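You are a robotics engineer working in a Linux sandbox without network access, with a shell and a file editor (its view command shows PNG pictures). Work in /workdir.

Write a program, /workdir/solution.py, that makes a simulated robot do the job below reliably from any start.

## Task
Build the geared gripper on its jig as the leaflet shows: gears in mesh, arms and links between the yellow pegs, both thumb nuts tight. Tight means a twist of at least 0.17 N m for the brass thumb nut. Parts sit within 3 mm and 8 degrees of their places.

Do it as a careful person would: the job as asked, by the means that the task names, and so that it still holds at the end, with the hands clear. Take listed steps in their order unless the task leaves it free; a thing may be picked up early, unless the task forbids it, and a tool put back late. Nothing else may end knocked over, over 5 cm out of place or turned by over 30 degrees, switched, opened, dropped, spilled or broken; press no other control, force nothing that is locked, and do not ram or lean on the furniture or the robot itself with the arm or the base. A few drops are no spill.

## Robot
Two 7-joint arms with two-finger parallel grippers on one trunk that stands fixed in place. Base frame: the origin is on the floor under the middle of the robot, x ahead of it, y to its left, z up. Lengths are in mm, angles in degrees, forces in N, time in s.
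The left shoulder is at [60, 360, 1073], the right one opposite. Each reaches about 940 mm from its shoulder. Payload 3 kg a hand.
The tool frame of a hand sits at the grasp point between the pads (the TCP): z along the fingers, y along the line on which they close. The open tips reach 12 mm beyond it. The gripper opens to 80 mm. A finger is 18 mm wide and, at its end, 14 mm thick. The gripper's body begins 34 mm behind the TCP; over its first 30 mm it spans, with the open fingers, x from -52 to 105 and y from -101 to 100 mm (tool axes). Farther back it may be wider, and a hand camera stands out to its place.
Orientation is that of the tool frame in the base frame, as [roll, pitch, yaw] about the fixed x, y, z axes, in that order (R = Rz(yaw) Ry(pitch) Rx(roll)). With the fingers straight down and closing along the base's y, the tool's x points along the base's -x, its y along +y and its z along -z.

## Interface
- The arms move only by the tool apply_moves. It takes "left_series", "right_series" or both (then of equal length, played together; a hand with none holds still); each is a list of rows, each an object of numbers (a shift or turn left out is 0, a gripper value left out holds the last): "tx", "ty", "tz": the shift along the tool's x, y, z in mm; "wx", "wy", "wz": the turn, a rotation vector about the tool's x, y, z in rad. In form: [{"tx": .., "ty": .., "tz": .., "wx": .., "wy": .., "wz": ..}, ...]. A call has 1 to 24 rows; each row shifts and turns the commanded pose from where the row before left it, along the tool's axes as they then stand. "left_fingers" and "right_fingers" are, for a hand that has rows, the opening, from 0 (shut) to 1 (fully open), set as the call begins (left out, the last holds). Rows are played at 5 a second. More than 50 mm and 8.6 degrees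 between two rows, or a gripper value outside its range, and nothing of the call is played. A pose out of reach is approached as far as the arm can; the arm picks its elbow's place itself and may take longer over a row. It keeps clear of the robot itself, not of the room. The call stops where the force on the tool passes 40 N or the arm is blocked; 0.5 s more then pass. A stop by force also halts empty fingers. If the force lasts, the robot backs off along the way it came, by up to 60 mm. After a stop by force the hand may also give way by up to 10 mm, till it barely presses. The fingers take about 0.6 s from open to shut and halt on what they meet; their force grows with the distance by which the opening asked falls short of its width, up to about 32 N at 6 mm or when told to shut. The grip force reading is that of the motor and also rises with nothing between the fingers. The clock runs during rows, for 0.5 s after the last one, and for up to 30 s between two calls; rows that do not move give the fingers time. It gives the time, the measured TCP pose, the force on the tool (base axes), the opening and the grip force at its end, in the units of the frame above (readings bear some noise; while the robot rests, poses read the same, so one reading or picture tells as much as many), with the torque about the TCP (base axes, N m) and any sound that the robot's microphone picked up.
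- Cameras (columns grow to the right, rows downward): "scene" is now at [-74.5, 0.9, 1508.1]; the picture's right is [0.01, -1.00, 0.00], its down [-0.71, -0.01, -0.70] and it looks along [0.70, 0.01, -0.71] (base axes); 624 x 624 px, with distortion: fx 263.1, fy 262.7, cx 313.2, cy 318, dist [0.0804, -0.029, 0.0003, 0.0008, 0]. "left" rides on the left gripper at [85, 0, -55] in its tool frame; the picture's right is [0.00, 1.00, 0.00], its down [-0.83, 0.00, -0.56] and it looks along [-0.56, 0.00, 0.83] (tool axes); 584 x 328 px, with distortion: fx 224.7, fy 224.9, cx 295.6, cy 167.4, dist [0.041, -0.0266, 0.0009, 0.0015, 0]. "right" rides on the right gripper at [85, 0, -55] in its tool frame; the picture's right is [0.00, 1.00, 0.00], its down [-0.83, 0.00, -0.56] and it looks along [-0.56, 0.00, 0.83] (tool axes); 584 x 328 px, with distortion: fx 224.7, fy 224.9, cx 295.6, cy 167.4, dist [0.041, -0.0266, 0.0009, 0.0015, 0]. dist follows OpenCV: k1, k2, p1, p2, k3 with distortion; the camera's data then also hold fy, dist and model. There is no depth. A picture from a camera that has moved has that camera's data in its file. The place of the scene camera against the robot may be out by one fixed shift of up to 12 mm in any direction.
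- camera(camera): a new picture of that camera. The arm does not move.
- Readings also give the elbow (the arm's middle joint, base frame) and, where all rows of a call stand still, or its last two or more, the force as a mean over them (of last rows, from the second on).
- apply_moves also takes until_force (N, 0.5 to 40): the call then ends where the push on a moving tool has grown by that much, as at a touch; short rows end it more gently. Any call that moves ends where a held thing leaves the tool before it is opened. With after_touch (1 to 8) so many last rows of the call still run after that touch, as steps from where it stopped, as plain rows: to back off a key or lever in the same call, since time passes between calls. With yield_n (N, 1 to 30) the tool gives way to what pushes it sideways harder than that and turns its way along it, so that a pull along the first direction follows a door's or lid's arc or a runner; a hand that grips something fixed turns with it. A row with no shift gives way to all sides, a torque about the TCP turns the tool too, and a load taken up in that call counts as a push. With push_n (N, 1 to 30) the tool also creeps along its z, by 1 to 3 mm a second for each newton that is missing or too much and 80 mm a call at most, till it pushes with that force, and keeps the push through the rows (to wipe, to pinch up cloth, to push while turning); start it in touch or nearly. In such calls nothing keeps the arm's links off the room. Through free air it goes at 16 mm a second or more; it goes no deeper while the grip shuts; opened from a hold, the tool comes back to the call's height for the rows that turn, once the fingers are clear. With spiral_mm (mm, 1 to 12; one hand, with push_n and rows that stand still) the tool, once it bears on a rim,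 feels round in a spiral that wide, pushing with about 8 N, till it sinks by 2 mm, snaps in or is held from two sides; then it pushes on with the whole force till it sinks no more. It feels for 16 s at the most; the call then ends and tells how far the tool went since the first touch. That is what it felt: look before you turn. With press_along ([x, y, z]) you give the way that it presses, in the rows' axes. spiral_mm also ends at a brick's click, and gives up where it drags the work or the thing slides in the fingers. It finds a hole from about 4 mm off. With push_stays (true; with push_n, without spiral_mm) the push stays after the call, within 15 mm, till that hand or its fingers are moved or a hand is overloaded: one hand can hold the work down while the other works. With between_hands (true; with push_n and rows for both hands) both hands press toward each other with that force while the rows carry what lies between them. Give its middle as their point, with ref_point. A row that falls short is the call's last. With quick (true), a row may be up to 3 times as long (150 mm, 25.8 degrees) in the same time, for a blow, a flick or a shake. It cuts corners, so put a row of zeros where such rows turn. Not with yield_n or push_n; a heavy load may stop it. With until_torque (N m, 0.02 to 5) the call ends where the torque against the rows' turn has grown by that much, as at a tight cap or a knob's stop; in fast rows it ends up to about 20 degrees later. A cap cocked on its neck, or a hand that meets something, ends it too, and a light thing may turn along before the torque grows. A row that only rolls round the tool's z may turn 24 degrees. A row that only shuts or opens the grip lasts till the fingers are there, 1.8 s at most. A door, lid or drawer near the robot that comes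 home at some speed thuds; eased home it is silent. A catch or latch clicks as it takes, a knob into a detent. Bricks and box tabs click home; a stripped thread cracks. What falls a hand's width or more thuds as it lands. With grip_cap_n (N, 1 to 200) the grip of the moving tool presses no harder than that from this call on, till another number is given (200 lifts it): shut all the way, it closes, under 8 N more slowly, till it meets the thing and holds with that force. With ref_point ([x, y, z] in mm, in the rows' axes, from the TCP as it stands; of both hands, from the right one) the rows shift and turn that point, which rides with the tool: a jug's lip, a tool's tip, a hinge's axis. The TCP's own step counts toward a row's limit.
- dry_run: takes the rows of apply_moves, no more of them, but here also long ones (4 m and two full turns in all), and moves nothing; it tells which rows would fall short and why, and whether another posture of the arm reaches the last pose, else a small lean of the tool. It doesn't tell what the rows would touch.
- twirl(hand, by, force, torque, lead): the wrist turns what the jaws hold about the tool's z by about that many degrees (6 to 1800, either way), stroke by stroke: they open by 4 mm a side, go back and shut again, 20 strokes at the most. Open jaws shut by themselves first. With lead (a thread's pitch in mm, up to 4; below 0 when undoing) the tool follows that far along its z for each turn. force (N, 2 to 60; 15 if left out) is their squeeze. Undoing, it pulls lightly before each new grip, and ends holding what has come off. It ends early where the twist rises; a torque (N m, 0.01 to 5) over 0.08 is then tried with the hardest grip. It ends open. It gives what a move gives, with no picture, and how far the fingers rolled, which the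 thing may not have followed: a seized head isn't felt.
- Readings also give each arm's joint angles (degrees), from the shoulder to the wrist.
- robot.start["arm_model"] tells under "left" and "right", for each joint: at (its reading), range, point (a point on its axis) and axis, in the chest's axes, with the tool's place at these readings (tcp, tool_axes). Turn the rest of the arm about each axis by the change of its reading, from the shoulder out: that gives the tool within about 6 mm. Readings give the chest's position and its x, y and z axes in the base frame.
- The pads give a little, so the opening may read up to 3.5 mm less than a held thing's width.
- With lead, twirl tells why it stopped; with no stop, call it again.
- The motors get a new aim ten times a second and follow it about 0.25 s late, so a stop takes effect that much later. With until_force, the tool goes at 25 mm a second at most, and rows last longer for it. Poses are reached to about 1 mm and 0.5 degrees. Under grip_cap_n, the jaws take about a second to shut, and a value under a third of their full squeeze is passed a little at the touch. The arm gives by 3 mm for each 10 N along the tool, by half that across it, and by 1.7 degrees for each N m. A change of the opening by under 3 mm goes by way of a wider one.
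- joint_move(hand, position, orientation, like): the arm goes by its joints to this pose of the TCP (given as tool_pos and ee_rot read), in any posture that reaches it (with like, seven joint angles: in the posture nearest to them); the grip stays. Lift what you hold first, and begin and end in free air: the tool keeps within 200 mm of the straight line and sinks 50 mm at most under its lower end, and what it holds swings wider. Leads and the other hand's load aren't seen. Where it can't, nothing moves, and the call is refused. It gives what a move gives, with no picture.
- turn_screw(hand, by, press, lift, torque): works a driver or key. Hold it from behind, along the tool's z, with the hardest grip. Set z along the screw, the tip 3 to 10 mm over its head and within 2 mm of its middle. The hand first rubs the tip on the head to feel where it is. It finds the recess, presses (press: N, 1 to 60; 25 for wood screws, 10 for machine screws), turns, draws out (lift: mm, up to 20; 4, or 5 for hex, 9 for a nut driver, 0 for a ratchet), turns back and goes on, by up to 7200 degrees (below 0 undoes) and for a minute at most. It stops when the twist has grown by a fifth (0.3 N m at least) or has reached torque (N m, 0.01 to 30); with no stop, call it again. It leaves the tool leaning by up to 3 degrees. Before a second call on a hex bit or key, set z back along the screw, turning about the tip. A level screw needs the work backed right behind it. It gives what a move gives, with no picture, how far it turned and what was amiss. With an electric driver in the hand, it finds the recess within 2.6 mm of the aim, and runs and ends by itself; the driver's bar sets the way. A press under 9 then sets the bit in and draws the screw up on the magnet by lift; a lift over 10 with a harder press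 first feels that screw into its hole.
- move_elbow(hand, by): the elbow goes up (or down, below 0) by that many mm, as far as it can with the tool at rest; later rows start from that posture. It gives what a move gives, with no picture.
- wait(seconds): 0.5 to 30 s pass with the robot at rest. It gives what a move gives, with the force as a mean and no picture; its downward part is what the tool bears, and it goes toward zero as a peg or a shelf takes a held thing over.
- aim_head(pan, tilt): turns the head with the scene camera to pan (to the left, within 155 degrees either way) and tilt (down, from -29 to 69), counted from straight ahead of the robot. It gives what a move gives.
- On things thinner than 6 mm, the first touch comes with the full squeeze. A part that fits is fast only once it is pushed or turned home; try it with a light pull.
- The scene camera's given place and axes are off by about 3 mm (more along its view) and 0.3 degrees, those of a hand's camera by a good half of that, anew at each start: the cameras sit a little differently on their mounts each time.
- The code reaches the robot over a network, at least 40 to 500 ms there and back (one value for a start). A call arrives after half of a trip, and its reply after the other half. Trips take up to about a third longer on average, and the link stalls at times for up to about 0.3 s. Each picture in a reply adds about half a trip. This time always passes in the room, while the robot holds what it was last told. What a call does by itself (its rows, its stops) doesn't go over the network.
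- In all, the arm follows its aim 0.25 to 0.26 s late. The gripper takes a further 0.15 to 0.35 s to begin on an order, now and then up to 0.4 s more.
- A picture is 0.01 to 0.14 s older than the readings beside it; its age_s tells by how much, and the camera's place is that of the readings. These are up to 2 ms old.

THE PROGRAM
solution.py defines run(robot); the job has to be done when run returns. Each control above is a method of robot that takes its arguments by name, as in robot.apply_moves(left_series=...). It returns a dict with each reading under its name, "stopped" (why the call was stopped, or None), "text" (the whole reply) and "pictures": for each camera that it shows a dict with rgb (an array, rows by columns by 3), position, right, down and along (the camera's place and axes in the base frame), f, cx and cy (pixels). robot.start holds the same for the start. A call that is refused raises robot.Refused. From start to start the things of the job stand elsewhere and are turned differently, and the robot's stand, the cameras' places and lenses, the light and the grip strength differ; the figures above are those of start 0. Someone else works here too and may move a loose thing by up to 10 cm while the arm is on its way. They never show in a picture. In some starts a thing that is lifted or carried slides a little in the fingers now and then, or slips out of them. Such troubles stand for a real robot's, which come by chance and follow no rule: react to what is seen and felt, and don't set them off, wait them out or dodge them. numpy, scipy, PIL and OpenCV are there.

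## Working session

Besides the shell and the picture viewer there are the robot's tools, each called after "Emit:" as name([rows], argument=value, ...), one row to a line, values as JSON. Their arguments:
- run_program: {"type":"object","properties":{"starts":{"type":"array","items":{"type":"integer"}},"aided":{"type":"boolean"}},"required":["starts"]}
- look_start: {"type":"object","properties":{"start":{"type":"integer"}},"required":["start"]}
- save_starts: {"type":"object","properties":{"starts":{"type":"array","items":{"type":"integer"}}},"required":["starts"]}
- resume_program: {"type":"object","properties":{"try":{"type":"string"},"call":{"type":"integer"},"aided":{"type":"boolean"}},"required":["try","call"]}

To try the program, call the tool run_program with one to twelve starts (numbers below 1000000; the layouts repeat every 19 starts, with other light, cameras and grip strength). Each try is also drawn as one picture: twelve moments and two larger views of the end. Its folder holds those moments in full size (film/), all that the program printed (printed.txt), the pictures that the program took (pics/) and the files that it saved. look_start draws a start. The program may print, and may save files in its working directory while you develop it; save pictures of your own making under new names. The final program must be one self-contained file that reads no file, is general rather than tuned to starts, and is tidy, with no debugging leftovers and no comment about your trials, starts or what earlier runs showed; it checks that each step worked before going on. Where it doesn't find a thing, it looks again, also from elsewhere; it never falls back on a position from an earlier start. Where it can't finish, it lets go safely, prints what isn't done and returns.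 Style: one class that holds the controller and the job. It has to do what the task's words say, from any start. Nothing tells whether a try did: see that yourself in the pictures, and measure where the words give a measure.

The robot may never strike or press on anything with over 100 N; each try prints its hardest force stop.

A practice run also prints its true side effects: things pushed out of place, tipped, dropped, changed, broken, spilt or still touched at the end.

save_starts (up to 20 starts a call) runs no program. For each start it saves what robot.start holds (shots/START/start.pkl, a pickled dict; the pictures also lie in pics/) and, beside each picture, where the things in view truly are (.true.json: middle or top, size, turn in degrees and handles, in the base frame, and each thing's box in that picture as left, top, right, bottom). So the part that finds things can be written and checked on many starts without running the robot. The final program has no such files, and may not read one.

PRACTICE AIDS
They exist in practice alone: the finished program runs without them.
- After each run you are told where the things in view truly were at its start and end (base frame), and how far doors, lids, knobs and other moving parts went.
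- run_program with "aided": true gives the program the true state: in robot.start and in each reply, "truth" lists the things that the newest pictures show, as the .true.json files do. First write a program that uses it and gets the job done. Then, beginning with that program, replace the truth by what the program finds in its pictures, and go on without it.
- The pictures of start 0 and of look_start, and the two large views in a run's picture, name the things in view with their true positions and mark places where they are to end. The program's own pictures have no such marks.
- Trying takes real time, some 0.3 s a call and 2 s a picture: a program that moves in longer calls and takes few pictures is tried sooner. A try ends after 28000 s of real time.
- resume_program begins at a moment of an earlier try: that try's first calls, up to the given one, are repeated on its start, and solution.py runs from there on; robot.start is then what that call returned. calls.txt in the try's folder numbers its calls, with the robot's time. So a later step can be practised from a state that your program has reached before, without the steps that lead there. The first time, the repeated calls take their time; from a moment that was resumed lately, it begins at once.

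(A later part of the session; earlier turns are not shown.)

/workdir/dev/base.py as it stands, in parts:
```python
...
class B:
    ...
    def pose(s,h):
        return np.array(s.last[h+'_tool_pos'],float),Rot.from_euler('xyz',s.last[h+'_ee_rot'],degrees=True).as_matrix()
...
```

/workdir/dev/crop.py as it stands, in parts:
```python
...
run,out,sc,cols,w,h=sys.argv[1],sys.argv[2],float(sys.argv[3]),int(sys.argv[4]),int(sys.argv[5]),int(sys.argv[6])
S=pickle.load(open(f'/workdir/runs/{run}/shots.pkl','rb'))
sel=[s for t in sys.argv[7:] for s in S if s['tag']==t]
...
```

View /workdir/pics/a.png

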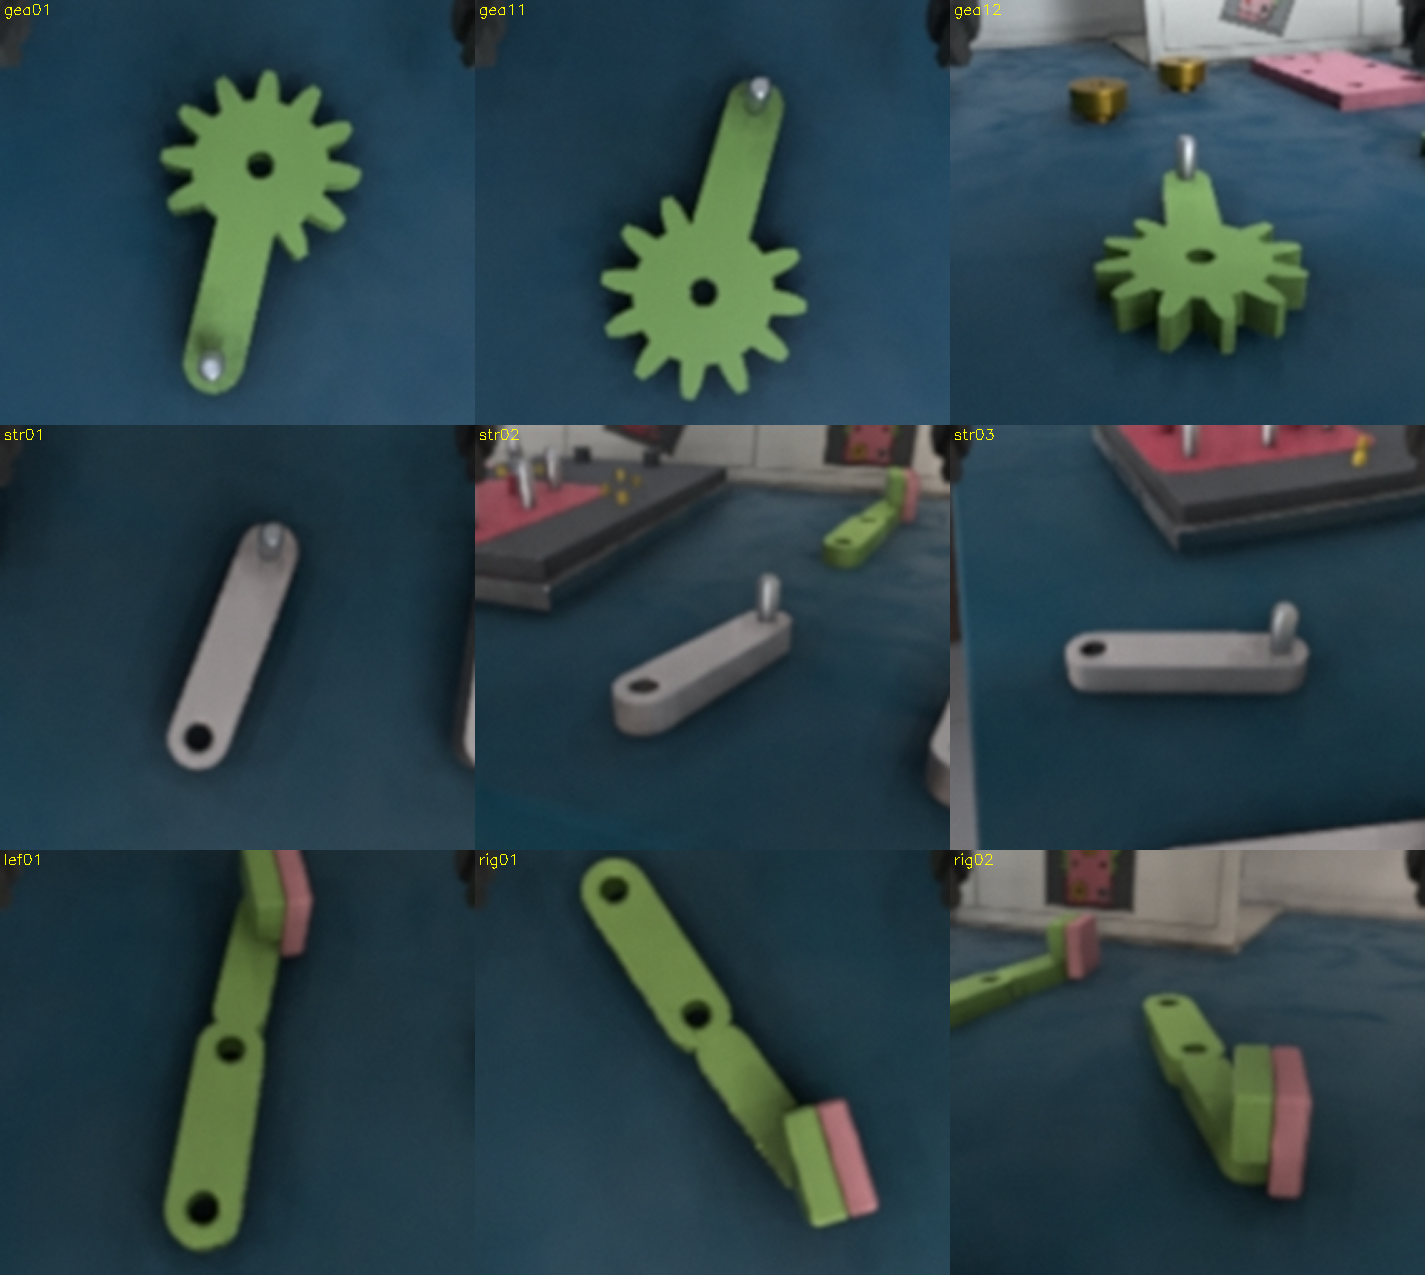

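View /workdir/pics/b.png

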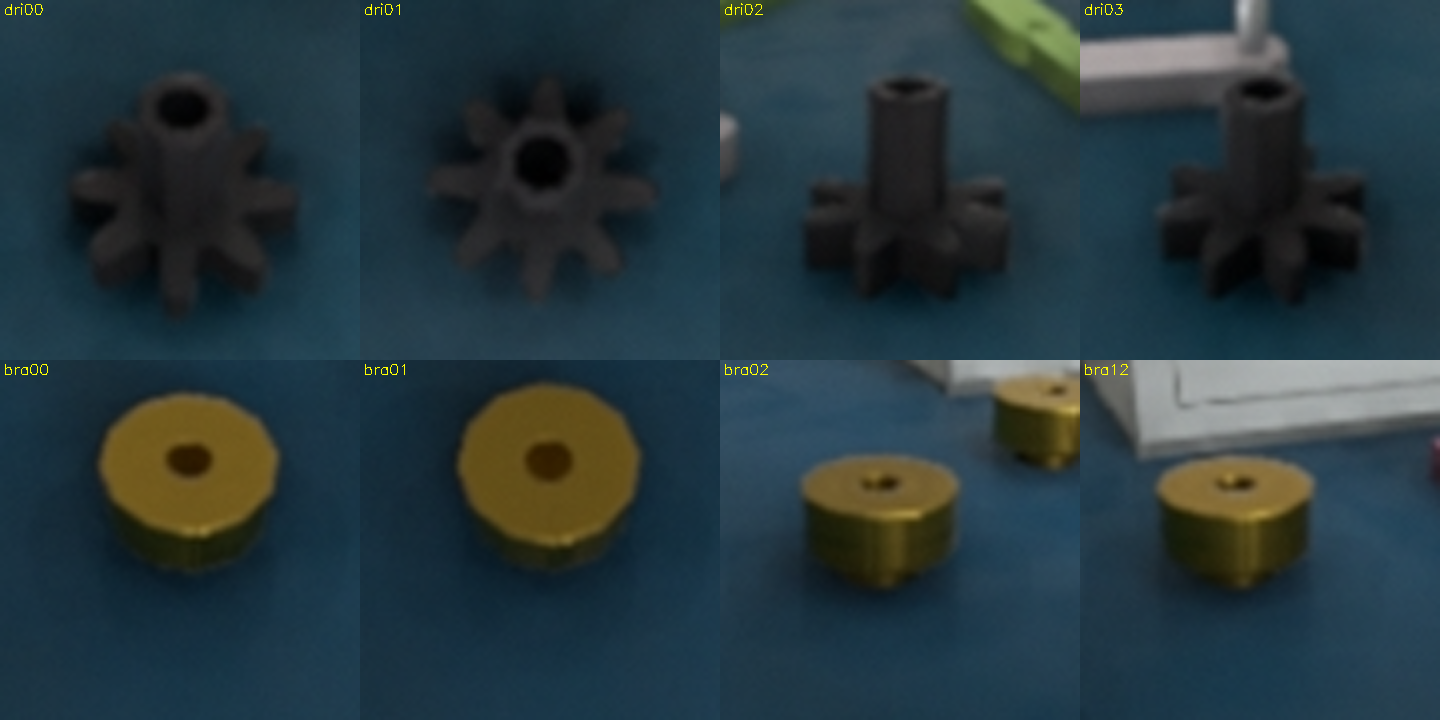

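View /workdir/pics/c.png

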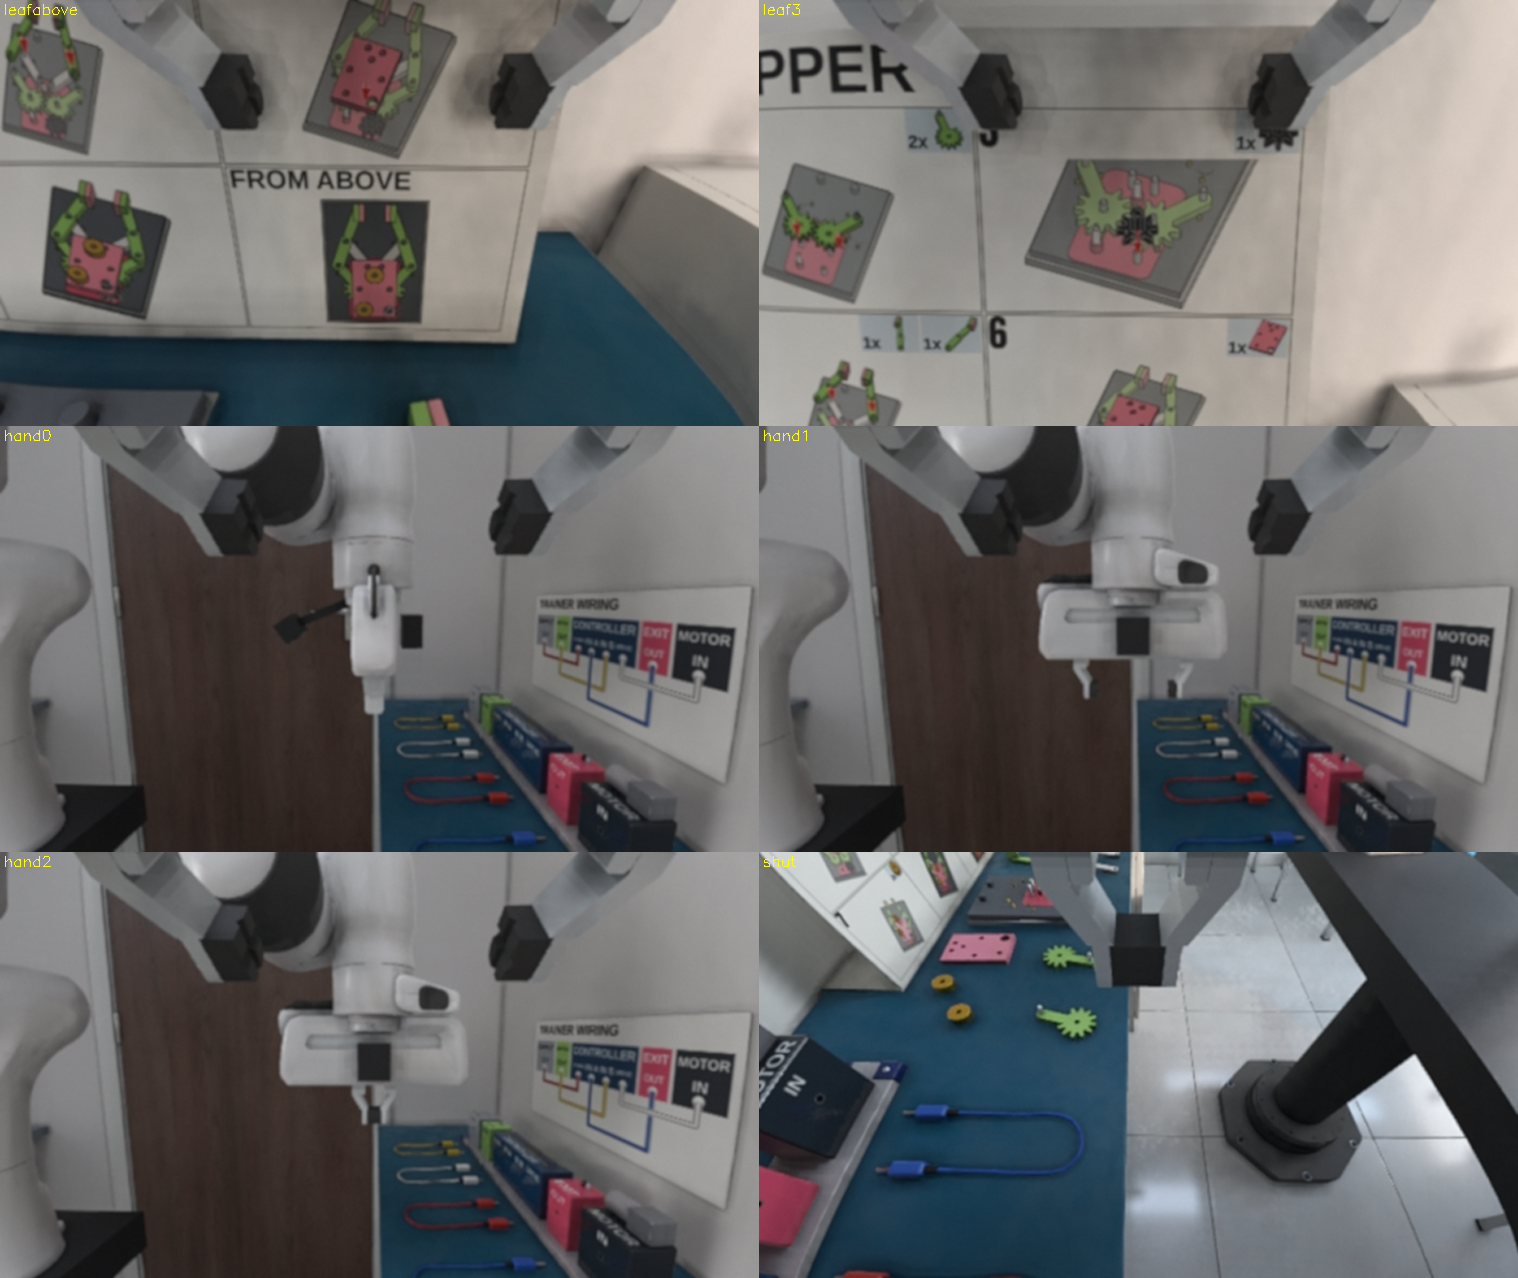

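```bash
cd /workdir; cat > dev/geo.py <<'E'
import numpy as np, cv2, pickle
from scipy.spatial.transform import Rotation as Rot
from scipy import ndimage as ndi
from scipy.optimize import least_squares
def load(run): return {s['tag']:s for s in pickle.load(open(f'/workdir/runs/{run}/shots.pkl','rb'))}
class Cam:
    def __init__(s,pic,cal=None):
        s.pic=pic; s.rgb=pic['rgb']
        R=np.array([pic['right'],pic['down'],pic['along']],float).T
        U,_,V=np.linalg.svd(R); s.R0=U@V; s.p0=np.array(pic['position'],float)
        s.set(cal)
    def set(s,cal):
        cal=np.zeros(6) if cal is None else np.asarray(cal)
        s.p=s.p0+s.R0@cal[:3]; s.R=s.R0@Rot.from_rotvec(np.radians(cal[3:6])).as_matrix()
        s.f,s.fy,s.cx,s.cy=s.pic['f'],s.pic['fy'],s.pic['cx'],s.pic['cy']; s.d=np.array(s.pic['dist'],float)
        if len(cal)>6: s.f*=1+cal[6]/100; s.fy*=1+cal[6]/100; s.cx+=cal[7]; s.cy+=cal[8]
        if len(cal)>9: s.d[0]+=cal[9]/100; s.d[1]+=cal[10]/100
        return s
    def proj(s,P):
        q=(np.asarray(P,float)-s.p)@s.R; z=np.maximum(q[...,2],1e-3)
        x,y=q[...,0]/z,q[...,1]/z; r=x*x+y*y; rr=np.minimum(r,3.0)
        k1,k2,p1,p2,k3=s.d; k=1+k1*rr+k2*rr*rr
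        return np.stack([s.f*(x*k+2*p1*x*y+p2*(r+2*x*x))+s.cx,s.fy*(y*k+p1*(r+2*y*y)+2*p2*x*y)+s.cy],-1)
    def ray(s,uv):
        uv=np.asarray(uv,float); K=np.array([[s.f,0,s.cx],[0,s.fy,s.cy],[0,0,1]])
        n=cv2.undistortPointsIter(uv.reshape(-1,1,2),K,s.d,None,None,(3,30,1e-8)).reshape(uv.shape)
        return np.concatenate([n,np.ones(n.shape[:-1]+(1,))],-1)@s.R.T
    def hit(s,uv,z):
        d=s.ray(uv); return s.p+d*((z-s.p[2])/d[...,2:3])
    def ortho(s,c,z,hx,hy,res,yaw=0):
        a=np.arange(hx,-hx-1e-6,-res); b=np.arange(hy,-hy-1e-6,-res)
        A,Bq=np.meshgrid(a,b,indexing='ij'); cs,sn=np.cos(np.radians(yaw)),np.sin(np.radians(yaw))
        P=np.stack([c[0]+A*cs-Bq*sn,c[1]+A*sn+Bq*cs,np.full_like(A,z)],-1)
        uv=s.proj(P).astype(np.float32)
        return cv2.remap(s.rgb,uv[...,0],uv[...,1],cv2.INTER_CUBIC)
def grid(im,hx,hy,res,step=10):
    im=im.copy()
    for a in np.arange(-(hx//step)*step,hx+1,step):
        r=int(round((hx-a)/res)); 
        if r<im.shape[0]: im[r,::4]=(255,255,255) if a else (255,255,0)
        cv2.putText(im,str(int(a)),(0,r),0,0.35,(255,255,0),1)
    for b in np.arange(-(hy//step)*step,hy+1,step):
        r=int(round((hy-b)/res))
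        if r<im.shape[1]: im[::4,r]=(255,255,255) if b else (255,255,0)
        cv2.putText(im,str(int(b)),(r,10),0,0.35,(255,255,0),1)
    return im
def save(fn,ims,cols):
    ims=list(ims)
    while len(ims)%cols: ims.append(np.zeros_like(ims[0]))
    cv2.imwrite(fn,np.vstack([np.hstack(ims[i:i+cols]) for i in range(0,len(ims),cols)])[...,::-1])
E
cd dev; python3 - <<'E'
from geo import *
S=load('004_start0')
save('/workdir/pics/a.png',[grid(Cam(S[t]['pic']).ortho((717,-60),756,95,70,.25),95,70,.25) for t in ['jig1','jig8','jig9']],3)
E
```

```text
(no output)
```

View /workdir/pics/a.png

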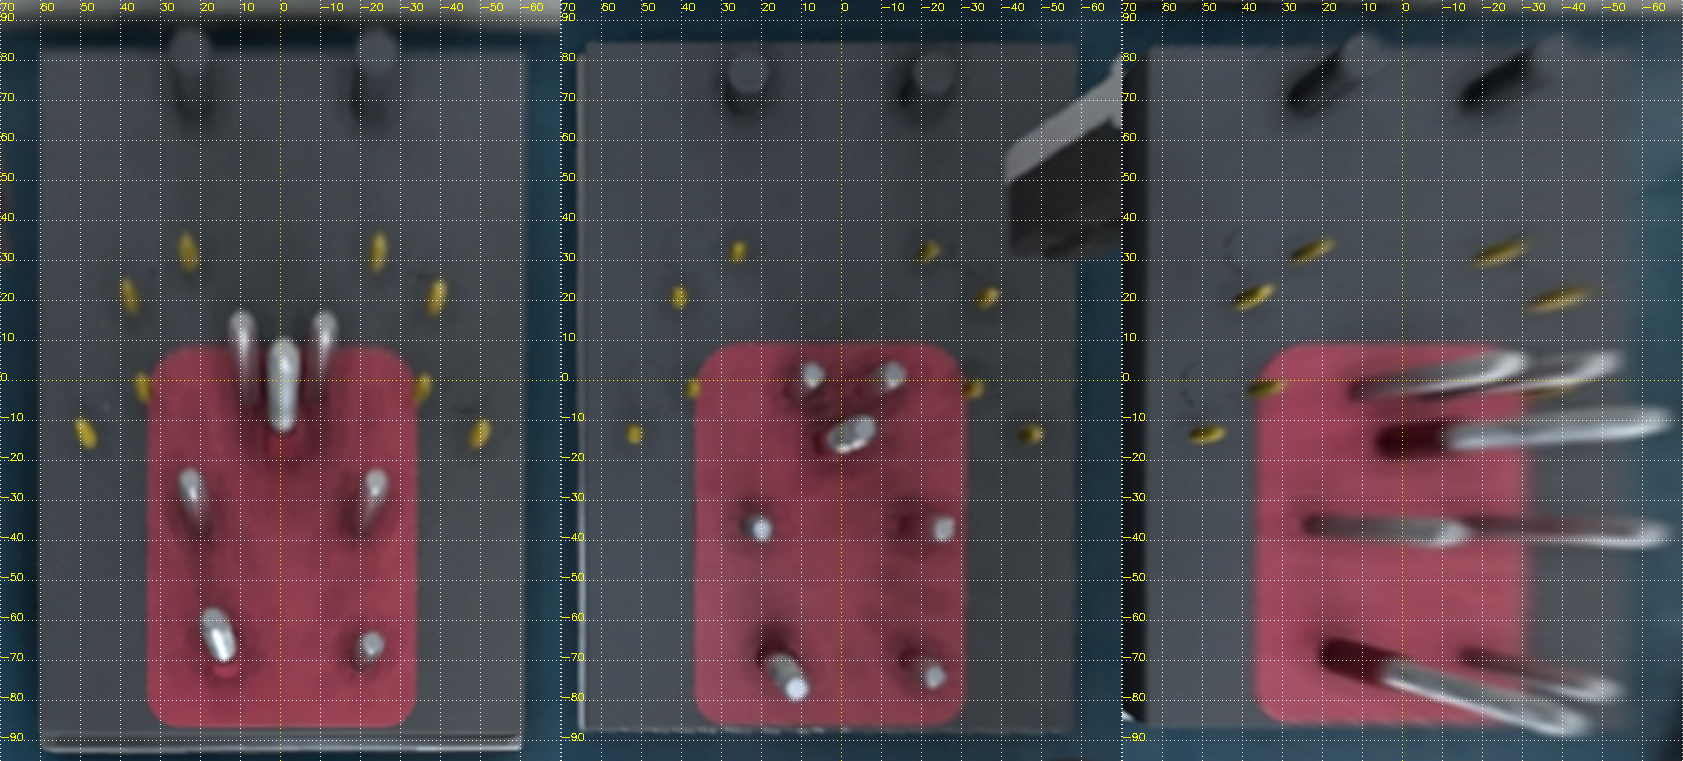

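```bash
cd /workdir/dev; cat >> geo.py <<'E'
def rrect(x0,x1,y0,y1,r,n=24,m=6):
    P=[];N=[]
    for (cx,cy,a0) in [(x1-r,y1-r,0),(x0+r,y1-r,90),(x0+r,y0+r,180),(x1-r,y0+r,270)]:
        a=np.radians(a0+(np.arange(m)+.5)*90/m); nn=np.c_[np.cos(a),np.sin(a)]
        P.append([cx,cy]+r*nn);N.append(nn)
    t=(np.arange(n)+.5)/n
    xs=x0+r+(x1-x0-2*r)*t; ys=y0+r+(y1-y0-2*r)*t; o=np.ones(n)
    P+=[np.c_[xs,y1*o],np.c_[xs,y0*o],np.c_[x1*o,ys],np.c_[x0*o,ys]]; N+=[np.c_[0*o,o],np.c_[0*o,-o],np.c_[o,0*o],np.c_[-o,0*o]]
    return np.vstack(P),np.vstack(N)
def edges(cam,F,P,N,rng,thr):
    # F: feature image, high inside.  P,N 3D. returns image point, image normal, strength
    u=cam.proj(P); T=np.cross([0,0,1.],N); t=cam.proj(P+.2*T)-u; t/=np.linalg.norm(t,axis=1)[:,None]+1e-9
    n=np.c_[t[:,1],-t[:,0]]; n*=np.sign(np.sum(n*(cam.proj(P+.2*N)-u),1))[:,None]
    s=np.arange(-rng-2,rng+2.01,.25)
    Q=u[:,None]+s[None,:,None]*n[:,None]
    v=sum(ndi.map_coordinates(F,[(Q+k*t[:,None])[...,1],(Q+k*t[:,None])[...,0]],order=1,mode='nearest') for k in(-.8,0,.8))/3
    g=-ndi.gaussian_filter1d(v,3,axis=1,order=1)*4
    i=np.argmax(g[:,8:-8],1)+8; k=np.arange(len(P))
    a,b,c=g[k,i-1],g[k,i],g[k,i+1]
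    off=s[i]+.25*.5*(a-c)/np.minimum(a-2*b+c,-1e-9)
    h,w=F.shape
    ok=(b>thr)&(i>8)&(i<len(s)-9)&(u[:,0]>4)&(u[:,0]<w-5)&(u[:,1]>4)&(u[:,1]<h-5)
    return u+off[:,None]*n,n,ok
E
cat > ba1.py <<'E'
from geo import *
S=load('004_start0')
tags=[f'jig{i}' for i in range(10)]
cams=[Cam(S[t]['pic']) for t in tags]
J=np.array([717,-60,0.])
pegs0=np.array([(31,24),(20,38),(-3,34),(-14,49)],float)
def unpack(x):
    cal=x[:11]; x0,x1,y0,y1,r,z=x[11:17]; pz=x[17]; pg=x[18:34].reshape(8,2)
    P,N=rrect(x0,x1,y0,y1,r)
    return cal,np.c_[P,np.full(len(P),z)]+J,np.c_[N,0*N[:,0]],np.c_[pg,np.full(8,pz)]+J
x=np.r_[np.zeros(11),-86,8,-34,34,10,755,757,pegs0.ravel(),(pegs0*[1,-1]).ravel()]
for free in (6,11):
  for it,rng in enumerate([9,6,3,2,2]):
    cal,P,N,G=unpack(x); obs=[]
    for c in cams:
        c.set(cal); im=c.rgb.astype(np.float32)
        F=im[...,0]-im[...,1]
        e,n,ok=edges(c,F,P,N,rng,6)
        Y=np.minimum(im[...,0],im[...,1])-im[...,2]; pg=[]
        for g in c.proj(G):
            u=g.copy(); good=8<u[0]<575 and 8<u[1]<319
            for k in range(4):
                if not good: break
                yy,xx=np.mgrid[:328,:584]; m=((xx-u[0])**2+(yy-u[1])**2<49)
                w=np.clip(Y[m]-.3*Y[m].max(),0,None)
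                if Y[m].max()<20: good=False;break
                u=np.array([(xx[m]*w).sum(),(yy[m]*w).sum()])/w.sum()
            pg.append(u if good else [np.nan]*2)
        obs.append((e,n,ok,np.array(pg)))
    def res(x,split=False):
        cal,P,N,G=unpack(x); r=[];r2=[]
        for c,(e,n,ok,pg) in zip(cams,obs):
            c.set(cal); r.append(np.sum((c.proj(P)-e)*n,1)[ok]); d=(c.proj(G)-pg).ravel(); r2.append(d[~np.isnan(d)]*.5)
        if split: return r,r2
        return np.concatenate(r+r2+[cal[free:]*1000,cal[:free]*.01])
    x=least_squares(res,x,loss='soft_l1',f_scale=.2).x
  r,r2=res(x,True)
  print('cal',x[:11].round(3)); print('plate',x[11:17].round(2),'pegz',x[17].round(2)); print(x[18:].reshape(8,2).round(2))
  print([f'{np.median(np.abs(a))*1.48:.2f}/{len(a)}' for a in r],[f'{np.median(np.abs(a))*3:.2f}' for a in r2])
  np.save(f'ba1_{free}.npy',x)
E
python3 ba1.py
```

```text
cal [ 0.552  2.736 -1.239  0.09   0.222 -0.077  0.     0.     0.     0.
  0.   ]
plate [-85.33  10.69 -33.33  34.62   9.9  757.27] pegz 759.25
[[ 32.6   24.14]
 [ 21.38  38.66]
 [ -1.25  35.18]
 [-12.74  49.55]
 [ 32.57 -23.08]
 [ 21.37 -37.55]
 [ -1.18 -34.14]
 [-12.53 -48.66]]
['0.26/117', '0.21/111', '0.23/69', '0.19/71', '0.14/110', '0.13/116', '0.28/114', '0.27/118', '0.18/119', '0.39/108'] ['0.11', '0.17', '0.29', '0.16', '0.37', '0.17', '0.19', '0.18', '0.33', '0.19']
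cal [ 0.505  2.995 -1.771  0.418  0.267 -0.063 -0.024  0.125 -0.91   5.643
 -8.111]
plate [-85.21  10.71 -33.34  34.65  10.27 757.23] pegz 759.23
[[ 32.48  24.09]
 [ 21.32  38.6 ]
 [ -1.22  35.2 ]
 [-12.7   49.52]
 [ 32.46 -23.06]
 [ 21.26 -37.49]
 [ -1.18 -34.15]
 [-12.5  -48.57]]
['0.30/117', '0.23/111', '0.27/68', '0.22/71', '0.14/111', '0.16/116', '0.24/114', '0.29/118', '0.19/119', '0.42/108'] ['0.18', '0.20', '0.22', '0.20', '0.38', '0.13', '0.24', '0.25', '0.29', '0.15']
```

```bash
cd /workdir/dev; cat >> ba1.py <<'E'
x=np.load('ba1_6.npy'); cal,P,N,G=unpack(x)
ims=[]
for t,c,(e,n,ok,pg) in zip(tags,cams,obs):
    c.set(cal)
    def r1(d):
        Rr=Rot.from_euler('z',d[3],degrees=True).as_matrix()
        f=lambda Q:(Q-J-[-40,0,757])@Rr.T+J+[-40,0,757]+d[:3]
        a=np.sum((c.proj(f(P))-e)*n,1)[ok]; b=(c.proj(f(G))-pg).ravel(); return np.r_[a,b[~np.isnan(b)]*.5]
    o=least_squares(r1,np.zeros(4),loss='soft_l1',f_scale=.2)
    print(t,o.x.round(2),np.median(np.abs(o.fun)).round(3)*1.48, S[t]['pose'][0], S[t]['pic']['position'], (S[t]['pose'][1].T@(S[t]['pic']['position']-S[t]['pose'][0])).round(2), np.degrees(Rot.from_matrix(S[t]['pose'][1].T@c.R0).as_rotvec()).round(2))
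E
python3 ba1.py | tail -10
```

```text
jig0 [0.05 0.03 0.12 0.06] 0.13763999999999998 [706.2 -59.6 850.3] [620.9 -58.8 905. ] [ 85.4    0.8  -54.55] [-26.87 -26.89  87.01]
jig1 [ 0.21  0.03 -0.18  0.07] 0.15095999999999998 [695.6 -60.3 822.1] [610.2 -59.5 876.3] [ 85.4   0.8 -54.2] [-26.79 -26.84  87.01]
jig2 [-0.03  0.06 -0.19  0.04] 0.13468 [745.2 -61.  820.9] [659.8 -60.  875.5] [ 85.5    1.   -54.45] [-26.85 -26.89  87.  ]
jig3 [ 0.12 -0.02  0.02  0.05] 0.12284 [743.2 -60.4 821.5] [658.9 -59.5 878.2] [ 85.47   0.9  -54.92] [-26.79 -26.82  87.03]
jig4 [ 0.01  0.01 -0.13  0.14] 0.12136000000000001 [668.2 -59.9 829.3] [567.6 -58.6 842.2] [ 85.81   1.84 -54.05] [-26.62 -27.23  87.32]
jig5 [-0.04 -0.06  0.06  0.  ] 0.11395999999999999 [706.1 -50.9 833.2] [ 653.3 -102.8  901.5] [ 84.77   0.89 -54.41] [-26.8  -26.88  87.1 ]
jig6 [ 0.03 -0.14 -0.11  0.05] 0.10064000000000001 [705.  -61.9 832.9] [634.5 -37.  901.6] [ 85.56   0.36 -54.67] [-26.74 -26.82  86.88]
jig7 [0.03 0.25 0.19 0.08] 0.13172 [686.  -61.5 835.1] [685.8  25.  889.6] [ 8.660e+01 -5.000e-02 -5.435e+01] [-26.82 -26.81  86.77]
jig8 [ 0.01  0.   -0.02 -0.11] 0.13319999999999999 [685.8 -82.  822.5] [685.2 -16.4 900.8] [ 8.630e+01 -3.000e-02 -5.465e+01] [-26.89 -26.79  86.97]
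jig9 [ 0.04  0.42  0.44 -0.09] 0.15244 [687.4  -7.4 834.5] [687.7  94.3 839.6] [ 85.72  -0.42 -54.97] [-26.86 -26.84  86.99]
```

```bash
cd /workdir/dev; cat > t1.py <<'E'
from geo import *
S=load('004_start0')
for h in ('left','right'):
    L=[s for s in S.values() if s['hand']==h]
    for s in L[::2]:
        p,R=s['pose']; c=Cam(s['pic'])
        Rc0=np.array([[0,1,0],[-.827,0,-.5622],[-.5622,0,.827]]).T
        print(s['tag'].ljust(9),p,Rot.from_matrix(R@np.diag([-1,1,-1.])).as_euler('xyz',True).round(0),(c.p0-p-R@[85,0,-55]).round(1),(R.T@(c.p0-p)-[85,0,-55]).round(1),np.degrees(Rot.from_matrix(c.R0@(R@Rc0).T).as_rotvec()).round(2))
E
python3 t1.py
```

```text
jig0      [706.2 -59.6 850.3] [-0.  0. -0.] [-0.4  0.8 -0.4] [0.4 0.8 0.4] [-0.03 -0.11  0.04]
jig2      [745.2 -61.  820.9] [-0.  0. -0.] [-0.5  1.  -0.5] [0.5 1.  0.5] [-0.04 -0.1   0.05]
jig4      [668.2 -59.9 829.3] [  0. -25.   0.] [-0.3  1.8 -1.2] [0.8 1.8 1. ] [-0.1  -0.15 -0.46]
jig6      [705.  -61.9 832.9] [ -0.  10. -19.] [-0.5  0.5 -0.2] [0.6 0.4 0.3] [-0.07  0.02  0.19]
jig8      [685.8 -82.  822.5] [  0.  18. -89.] [-0.   1.3  0.1] [ 1.3 -0.   0.4] [-0.07 -0.06  0.09]
gea00     [657.5  87.1 797.9] [ 0.  0. -0.] [-0.7  0.4 -0.7] [0.7 0.4 0.7] [ 0.03 -0.02  0.09]
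gea02     [622.7  93.5 802.8] [  0. -30. -20.] [-0.1  0.6 -0.9] [0.7 0.6 0.7] [-0.    0.05  0.09]
gea11     [666.9 201.4 786.7] [ 0. 25. -1.] [-0.5  0.7 -0.6] [0.2 0.7 0.7] [-0.07 -0.12  0.12]
cov00     [776.6  65.6 796.8] [ 0.  0. -0.] [-0.2  0.5 -0.3] [0.2 0.5 0.4] [-0.06 -0.07  0.02]
cov02     [738.7  72.4 801.3] [  2. -32. -21.] [ 0.3  1.2 -1.3] [0.8 1.2 1. ] [-0.06  0.07  0.13]
bra01     [765.5 198.2 793. ] [-0. 10. -0.] [-1.2  1.1 -1.3] [1.  1.1 1.5] [-0.13 -0.03  0.05]
bra10     [794.3 146.  796. ] [-0. -0. -0.] [-0.3  1.  -0.7] [0.3 1.  0.6] [ 0.01 -0.03  0.07]
bra12     [758.7 153.3 801.4] [  0. -31. -20.] [-0.5  0.4 -0.8] [0.9 0.2 0.3] [-0.08  0.06  0.08]
str00     [ 623.8 -183.5  798.6] [ 0.  0. -0.] [-0.5 -0.4 -0.3] [ 0.5 -0.4  0.3] [-0.04 -0.03  0.05]
str02     [ 589.9 -190.8  803.8] [  0. -30.  20.] [-0.5  0.   0.1] [ 0.3  0.2 -0.3] [-0.06  0.06 -0.02]
str10     [ 623.8 -244.1  798. ] [-0.  0. -0.] [-0.5 -0.8 -0.2] [ 0.5 -0.8  0.2] [ 0.04 -0.05  0.04]
str12     [ 589.5 -251.5  804. ] [  0. -30.  20.] [ 0.4  0.1 -0.4] [-0.1 -0.   0.5] [-0.34 -0.14  0.17]
lef00     [ 755.7 -207.6  798.3] [ 0. -0. -0.] [-0.6 -0.4 -0.2] [ 0.6 -0.4  0.2] [-0.09  0.03  0.09]
lef02     [ 721.1 -214.6  803.6] [ -0. -30.  20.] [-0.5 -0.2  0.4] [ 0.2 -0.1 -0.6] [-0.1   0.11  0.08]
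rig01     [ 735.6 -296.1  787.4] [ 0. 25. -0.] [-0.3 -0.5  0. ] [ 0.3 -0.5  0.1] [-0.1  -0.08  0.05]
dri00     [ 632.3 -293.1  797.9] [-0.  0. -0.] [-0.7 -0.6 -0.7] [ 0.7 -0.6  0.7] [-0.08 -0.05  0.16]
dri02     [ 598.1 -299.7  803.9] [ -0. -30.  20.] [-0.4 -0.2 -0.1] [ 0.5 -0.1 -0.1] [-0.07 -0.03 -0.01]
leafabove [ 834.5 -194.6  872.6] [ -0. -25.  -0.] [-0.7  0.1 -0.4] [0.8 0.1 0.1] [-0.04 -0.25  0.1 ]
leaf6     [ 847.1 -192.8  935.3] [ -0. -38.  -0.] [-0.8 -0.6 -0.4] [ 0.9 -0.6 -0.1] [-0.01  0.18  0.06]
hand1     [ 552.   119.8 1072.4] [  0. -50.  90.] [-0.2  0.  -0.2] [0.2 0.2 0.2] [-0.    0.01  0.05]
```

```bash
cd /workdir/dev; python3 - <<'E'
from geo import *
S=load('004_start0'); cal=np.load('ba1_6.npy')[:6]
def o(t,c,z,yaw,cal=cal): return grid(Cam(S[t]['pic'],cal).ortho(c,z,50,35,.15,yaw),50,35,.15,5)
save('/workdir/pics/a.png',[o('gea01',(641,86),748.5,166),o('gea11',(631,201),748.5,-16),o('cov01',(771,66),748.5,2)],3)
E
```

```text
(no output)
```

View /workdir/pics/a.png

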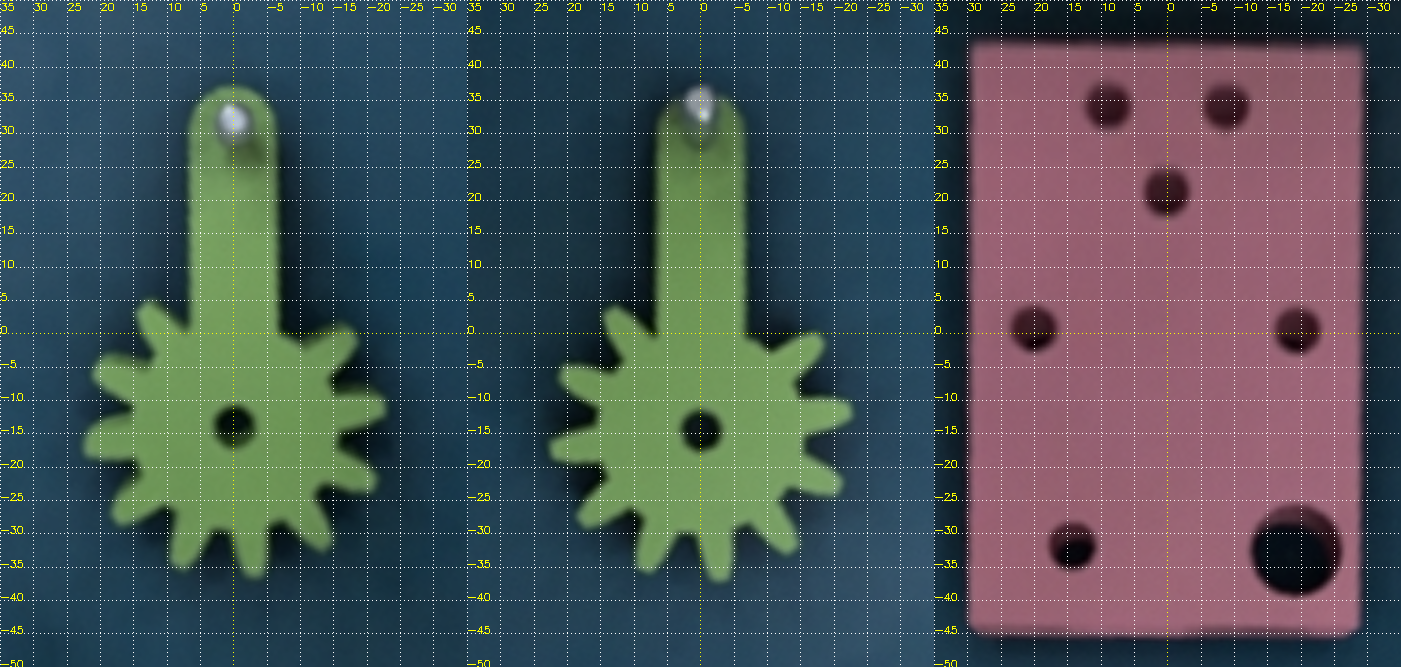

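```bash
cd /workdir/dev; cat > t2.py <<'E'
from geo import *
Rc0=np.array([[0,1,0],[-.827,0,-.5622],[-.5622,0,.827]]).T
for i in range(19):
    s=pickle.load(open(f'../shots/{i}/start.pkl','rb')); o=[]
    for h in('left','right'):
        p=np.array(s[h+'_tool_pos']);R=Rot.from_euler('xyz',s[h+'_ee_rot'],degrees=True).as_matrix(); c=Cam(s['pictures'][h])
        m=s['arm_model'][h]
        o+=[(c.p0-p-R@[85,0,-55]).round(1),np.degrees(Rot.from_matrix(c.R0@(R@Rc0).T).as_rotvec()).round(2),(np.array(m['tcp'])+s['chest position']-p).round(1)]
    print(i,*o, s['pictures']['left']['cx'],s['pictures']['left']['dist'][:2])
E
python3 t2.py
```

```text
0 [-0.2  0.8 -0.3] [-0.05 -0.    0.05] [-0.2  0.   0.2] [-0.3 -0.3 -0.1] [-0.04 -0.05  0.05] [0.  0.  0.1] 295.6 [ 0.041  -0.0266]
1 [-1.  -0.2 -0.4] [-0.04  0.08 -0.13] [0.1 0.1 0.2] [ 0.1 -0.6 -0.2] [-0.03  0.07 -0.12] [ 0.3  0.4 -0. ] 295.6 [ 0.041  -0.0266]
2 [-0.1  0.8 -0.4] [-0.04  0.05 -0.03] [ 0.   0.2 -0.2] [-0.5 -0.2  0. ] [-0.05  0.03  0.09] [0.1 0.4 0. ] 295.6 [ 0.041  -0.0266]
3 [ 0.2 -0.5 -0.5] [ 0.03  0.   -0.09] [0.  0.4 0. ] [ 0.1  0.3 -0.1] [ 0.03  0.   -0.08] [0.  0.2 0. ] 295.6 [ 0.041  -0.0266]
4 [-0.9  0.1 -0.5] [-0.01  0.03 -0.01] [0.2 0.3 0.1] [ 0.  -0.6 -0.2] [ 0.    0.04 -0.01] [0.3 0.2 0. ] 295.6 [ 0.041  -0.0266]
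5 [ 0.  -0.8 -0.5] [0.01 0.1  0.03] [0.  0.5 0. ] [ 0.4 -0.1  0. ] [0.   0.1  0.04] [0.1 0.1 0.1] 295.6 [ 0.041  -0.0266]
6 [-0.6 -0.4 -0.4] [ 0.   -0.03  0.08] [0.1 0.1 0.1] [ 0.2 -0.1  0.1] [ 0.   -0.03  0.06] [0.1 0.4 0.1] 295.6 [ 0.041  -0.0266]
7 [-0.3 -0.6 -0.5] [-0.03  0.   -0.06] [-0.1  0.  -0.2] [ 0.3 -0.1 -0.2] [-0.04  0.02 -0.06] [ 0.1 -0.1 -0.2] 295.6 [ 0.041  -0.0266]
8 [-0.5 -0.1 -0.5] [-0.01 -0.03 -0.05] [0.  0.2 0.1] [ 0.1 -0.4  0. ] [-0.02 -0.03 -0.04] [ 0.1 -0.1  0.1] 295.6 [ 0.041  -0.0266]
9 [ 0.5  0.4 -0.4] [0.01 0.04 0.02] [-0.1  0.2  0. ] [-0.5  0.3  0.1] [-0.02  0.05  0.02] [0.  0.4 0.2] 295.6 [ 0.041  -0.0266]
10 [ 0.5  0.2 -0.4] [ 0.01  0.05 -0.09] [0.  0.2 0. ] [-0.3  0.6  0.1] [ 0.01  0.04 -0.08] [0.2 0.4 0. ] 295.6 [ 0.041  -0.0266]
11 [-0.4 -0.6 -0.4] [-0.04 -0.06  0.02] [-0.1  0.2  0. ] [0.3 0.  0.3] [-0.04 -0.05  0.02] [0.  0.3 0.2] 295.6 [ 0.041  -0.0266]
12 [ 0.6 -0.7 -0.4] [ 0.01 -0.01 -0.02] [ 0.   0.1 -0.1] [0.3 0.3 0.1] [-0.   -0.03 -0.03] [0.1 0.  0.2] 295.6 [ 0.041  -0.0266]
13 [-0.1  0.8 -0.5] [-0.06 -0.12  0.07] [ 0.1  0.  -0.1] [-0.5  0.2 -0.1] [-0.05 -0.1   0.06] [ 0.   0.2 -0.2] 295.6 [ 0.041  -0.0266]
14 [ 0.6 -0.4 -0.6] [ 0.03 -0.04  0.07] [ 0.1  0.3 -0.2] [0.4 0.3 0.1] [ 0.03 -0.05 -0.01] [0.1 0.2 0.1] 295.6 [ 0.041  -0.0266]
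15 [-0.   1.1 -0.5] [-0.06 -0.04  0.03] [ 0.2  0.2 -0.1] [-0.6 -0.1 -0.3] [-0.04 -0.03 -0.04] [ 0.3  0.3 -0.2] 295.6 [ 0.041  -0.0266]
16 [-0.4  0.2 -0.5] [-0.1   0.09  0.03] [ 0.  -0.2 -0.2] [-0.5 -0.4  0. ] [-0.1   0.06  0.03] [-0.1 -0.1  0.1] 295.6 [ 0.041  -0.0266]
17 [-0.9 -0.3 -0.7] [ 0.02 -0.09 -0.1 ] [-0.2  0.4 -0.2] [ 0.1 -0.2 -0.4] [ 0.03 -0.05 -0.12] [ 0.1  0.4 -0.2] 295.6 [ 0.041  -0.0266]
18 [-0.7 -0.1 -0.4] [-0.03 -0.    0.01] [0.2 0.4 0. ] [ 0.3 -0.3  0.1] [-0.03 -0.   -0.1 ] [0.1 0.3 0. ] 295.6 [ 0.041  -0.0266]
```

```bash
cd /workdir/dev; cat >> geo.py <<'E'
def circ(c,r,n=16,sgn=1,a0=0,a1=360):
    a=np.radians(a0+(np.arange(n)+.5)*(a1-a0)/n); N=np.c_[np.cos(a),np.sin(a)]; return np.array(c)+r*N,sgn*N
def seg(a,b,n):
    a,b=np.array(a,float),np.array(b,float); t=(np.arange(n)+.5)/n; d=(b-a)/np.linalg.norm(b-a)
    return a+t[:,None]*(b-a),np.tile([d[1],-d[0]],(n,1))
def cat(L): return np.vstack([l[0] for l in L]),np.vstack([l[1] for l in L])
def rot2(a): a=np.radians(a); return np.array([[np.cos(a),-np.sin(a)],[np.sin(a),np.cos(a)]])
def put(PN,pose,z):
    P,N=PN; R=rot2(pose[2]); return np.c_[P@R.T+pose[:2],np.zeros(len(P))+z],np.c_[N@R.T,np.zeros(len(P))]
def overlay(cam,P,ok=None,sc=4,pad=15,e=None):
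    u=cam.proj(P); x0,y0=np.maximum(u.min(0)-pad,0).astype(int); x1,y1=(u.max(0)+pad).astype(int)
    im=cv2.resize(cam.rgb[y0:y1,x0:x1],None,fx=sc,fy=sc,interpolation=cv2.INTER_CUBIC)
    for i,p in enumerate(u):
        q=((p-[x0,y0]+.5)*sc-.5).round().astype(int); cv2.circle(im,tuple(map(int,q)),1,(255,0,0) if ok is None or ok[i] else (0,0,255),-1)
    return im
def tile(fn,ims,cols):
    h=max(i.shape[0] for i in ims); w=max(i.shape[1] for i in ims)
    save(fn,[np.pad(i,((0,h-i.shape[0]),(0,w-i.shape[1]),(0,0))) for i in ims],cols)
E
cat > ba2.py <<'E'
from geo import *
S=load('004_start0'); cal=np.load('ba1_6.npy')[:6]
def fit(shape,p0,z0,inst,feat,thr=3,cal=cal):
    n=len(p0); x=np.r_[p0,z0,np.ravel([i[0] for i in inst])]
    cams=[[Cam(S[t]['pic'],cal) for t in i[1]] for i in inst]
    for rng in (4,3,2,1.5):
        obs=[]
        for k,cs in enumerate(cams):
            P,N=put(shape(x[:n]),x[n+1+3*k:n+4+3*k],x[n])
            for c in cs: obs.append((k,c,*edges(c,feat(c.rgb.astype(np.float32)),P,N,rng,thr)))
        def res(x):
            sh=shape(x[:n]); PP=[put(sh,x[n+1+3*k:n+4+3*k],x[n])[0] for k in range(len(cams))]
            return np.concatenate([np.sum((c.proj(PP[k])-e)*nn,1)[ok] for k,c,e,nn,ok in obs]+[(x[:n]-p0)*.02])
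        o=least_squares(res,x,loss='cauchy',f_scale=.25); x=o.x
    print('par',x[:n].round(2),'z',x[n].round(2),'poses',x[n+1:].round(2),'res',np.median(np.abs(o.fun)).round(2))
    return [overlay(c,put(shape(x[:n]),x[n+1+3*k:n+4+3*k],x[n])[0],ok,3) for k,c,e,nn,ok in obs]
def cover(p):
    x0,x1,hw,g,lx,ly,ax,bx,by,px,py,r,R=p
    return cat([seg((x0,-hw),(x1,-hw),20),seg((x1,-hw),(x1,hw),20),seg((x1,hw),(x0,hw),20),seg((x0,hw),(x0,-hw),20)]+[circ(c,r,16,-1) for c in[(0,g),(0,-g),(lx,ly),(lx,-ly),(ax,0),(bx,by)]]+[circ((px,py),R,24,-1)])
def gear(p):
    L,hw,rh,rt,wt,rp,wp,rr,wr,ph=p; rp=19.5
    out=[circ((0,0),rh,16,-1),seg((17,-hw),(L,-hw),12),seg((L,hw),(17,hw),12),circ((L,0),hw,10,1,-90,90)]
    for k in range(1,11):
        R=rot2(ph+30*k); t=cat([seg((rr+.7,-wr),(rp,-wp),2),seg((rp,-wp),(rt-.5,-wt),2),seg((rt,-.3),(rt,.3),1),seg((rt-.5,wt),(rp,wp),2),seg((rp,wp),(rr+.7,wr),2),circ((0,0),rr,1,1,14,16)])
        out.append((t[0]@R.T,t[1]@R.T))
    return cat(out)
def nut(p): return cat([circ((0,0),p[0],36),circ((0,0),p[1],12,-1)])
if __name__=='__main__':
    ims=fit(cover,[-45.5,43,29.4,19.75,33.4,8.9,20.5,-32.5,14.2,-33,-19.4,3.3,6.8],748.5,[((771.5,66.3,2),['cov00','cov01','cov02'])],lambda a:a[...,0])
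    ims+=fit(gear,[45,6.5,3,22.75,1.1,19.5,2.1,15.4,2.5,7.5],748.5,[((641+13.9*.97,86-13.9*.24,166),['gea00','gea01','gea02']),((631-14.5*.96,201+14.5*.275,-16),['gea10','gea11','gea12'])],lambda a:a[...,1])
    ims+=fit(nut,[12.3,3],755,[((752,198,0),['bra00','bra01','bra02']),((789,147,0),['bra10','bra11','bra12'])],lambda a:a[...,0])
    tile('/workdir/pics/a.png',ims[:6],3)
E
python3 ba2.py
```

```text
par [-44.8   43.1   29.62  19.95  33.74   8.97  20.8  -32.76  13.92 -33.27
 -19.99   3.37   6.83] z 747.5 poses [772.27  66.34   1.69] res 0.11
par [44.62  6.65  3.04 22.91  1.45 19.5   2.37 15.73  2.67  7.49] z 747.5 poses [654.79  82.76 166.39 617.12 204.98 -15.9 ] res 0.11
par [18.28  3.13] z 754.39 poses [752.06 198.13 -31.29 788.99 147.55 -36.92] res 0.17
```

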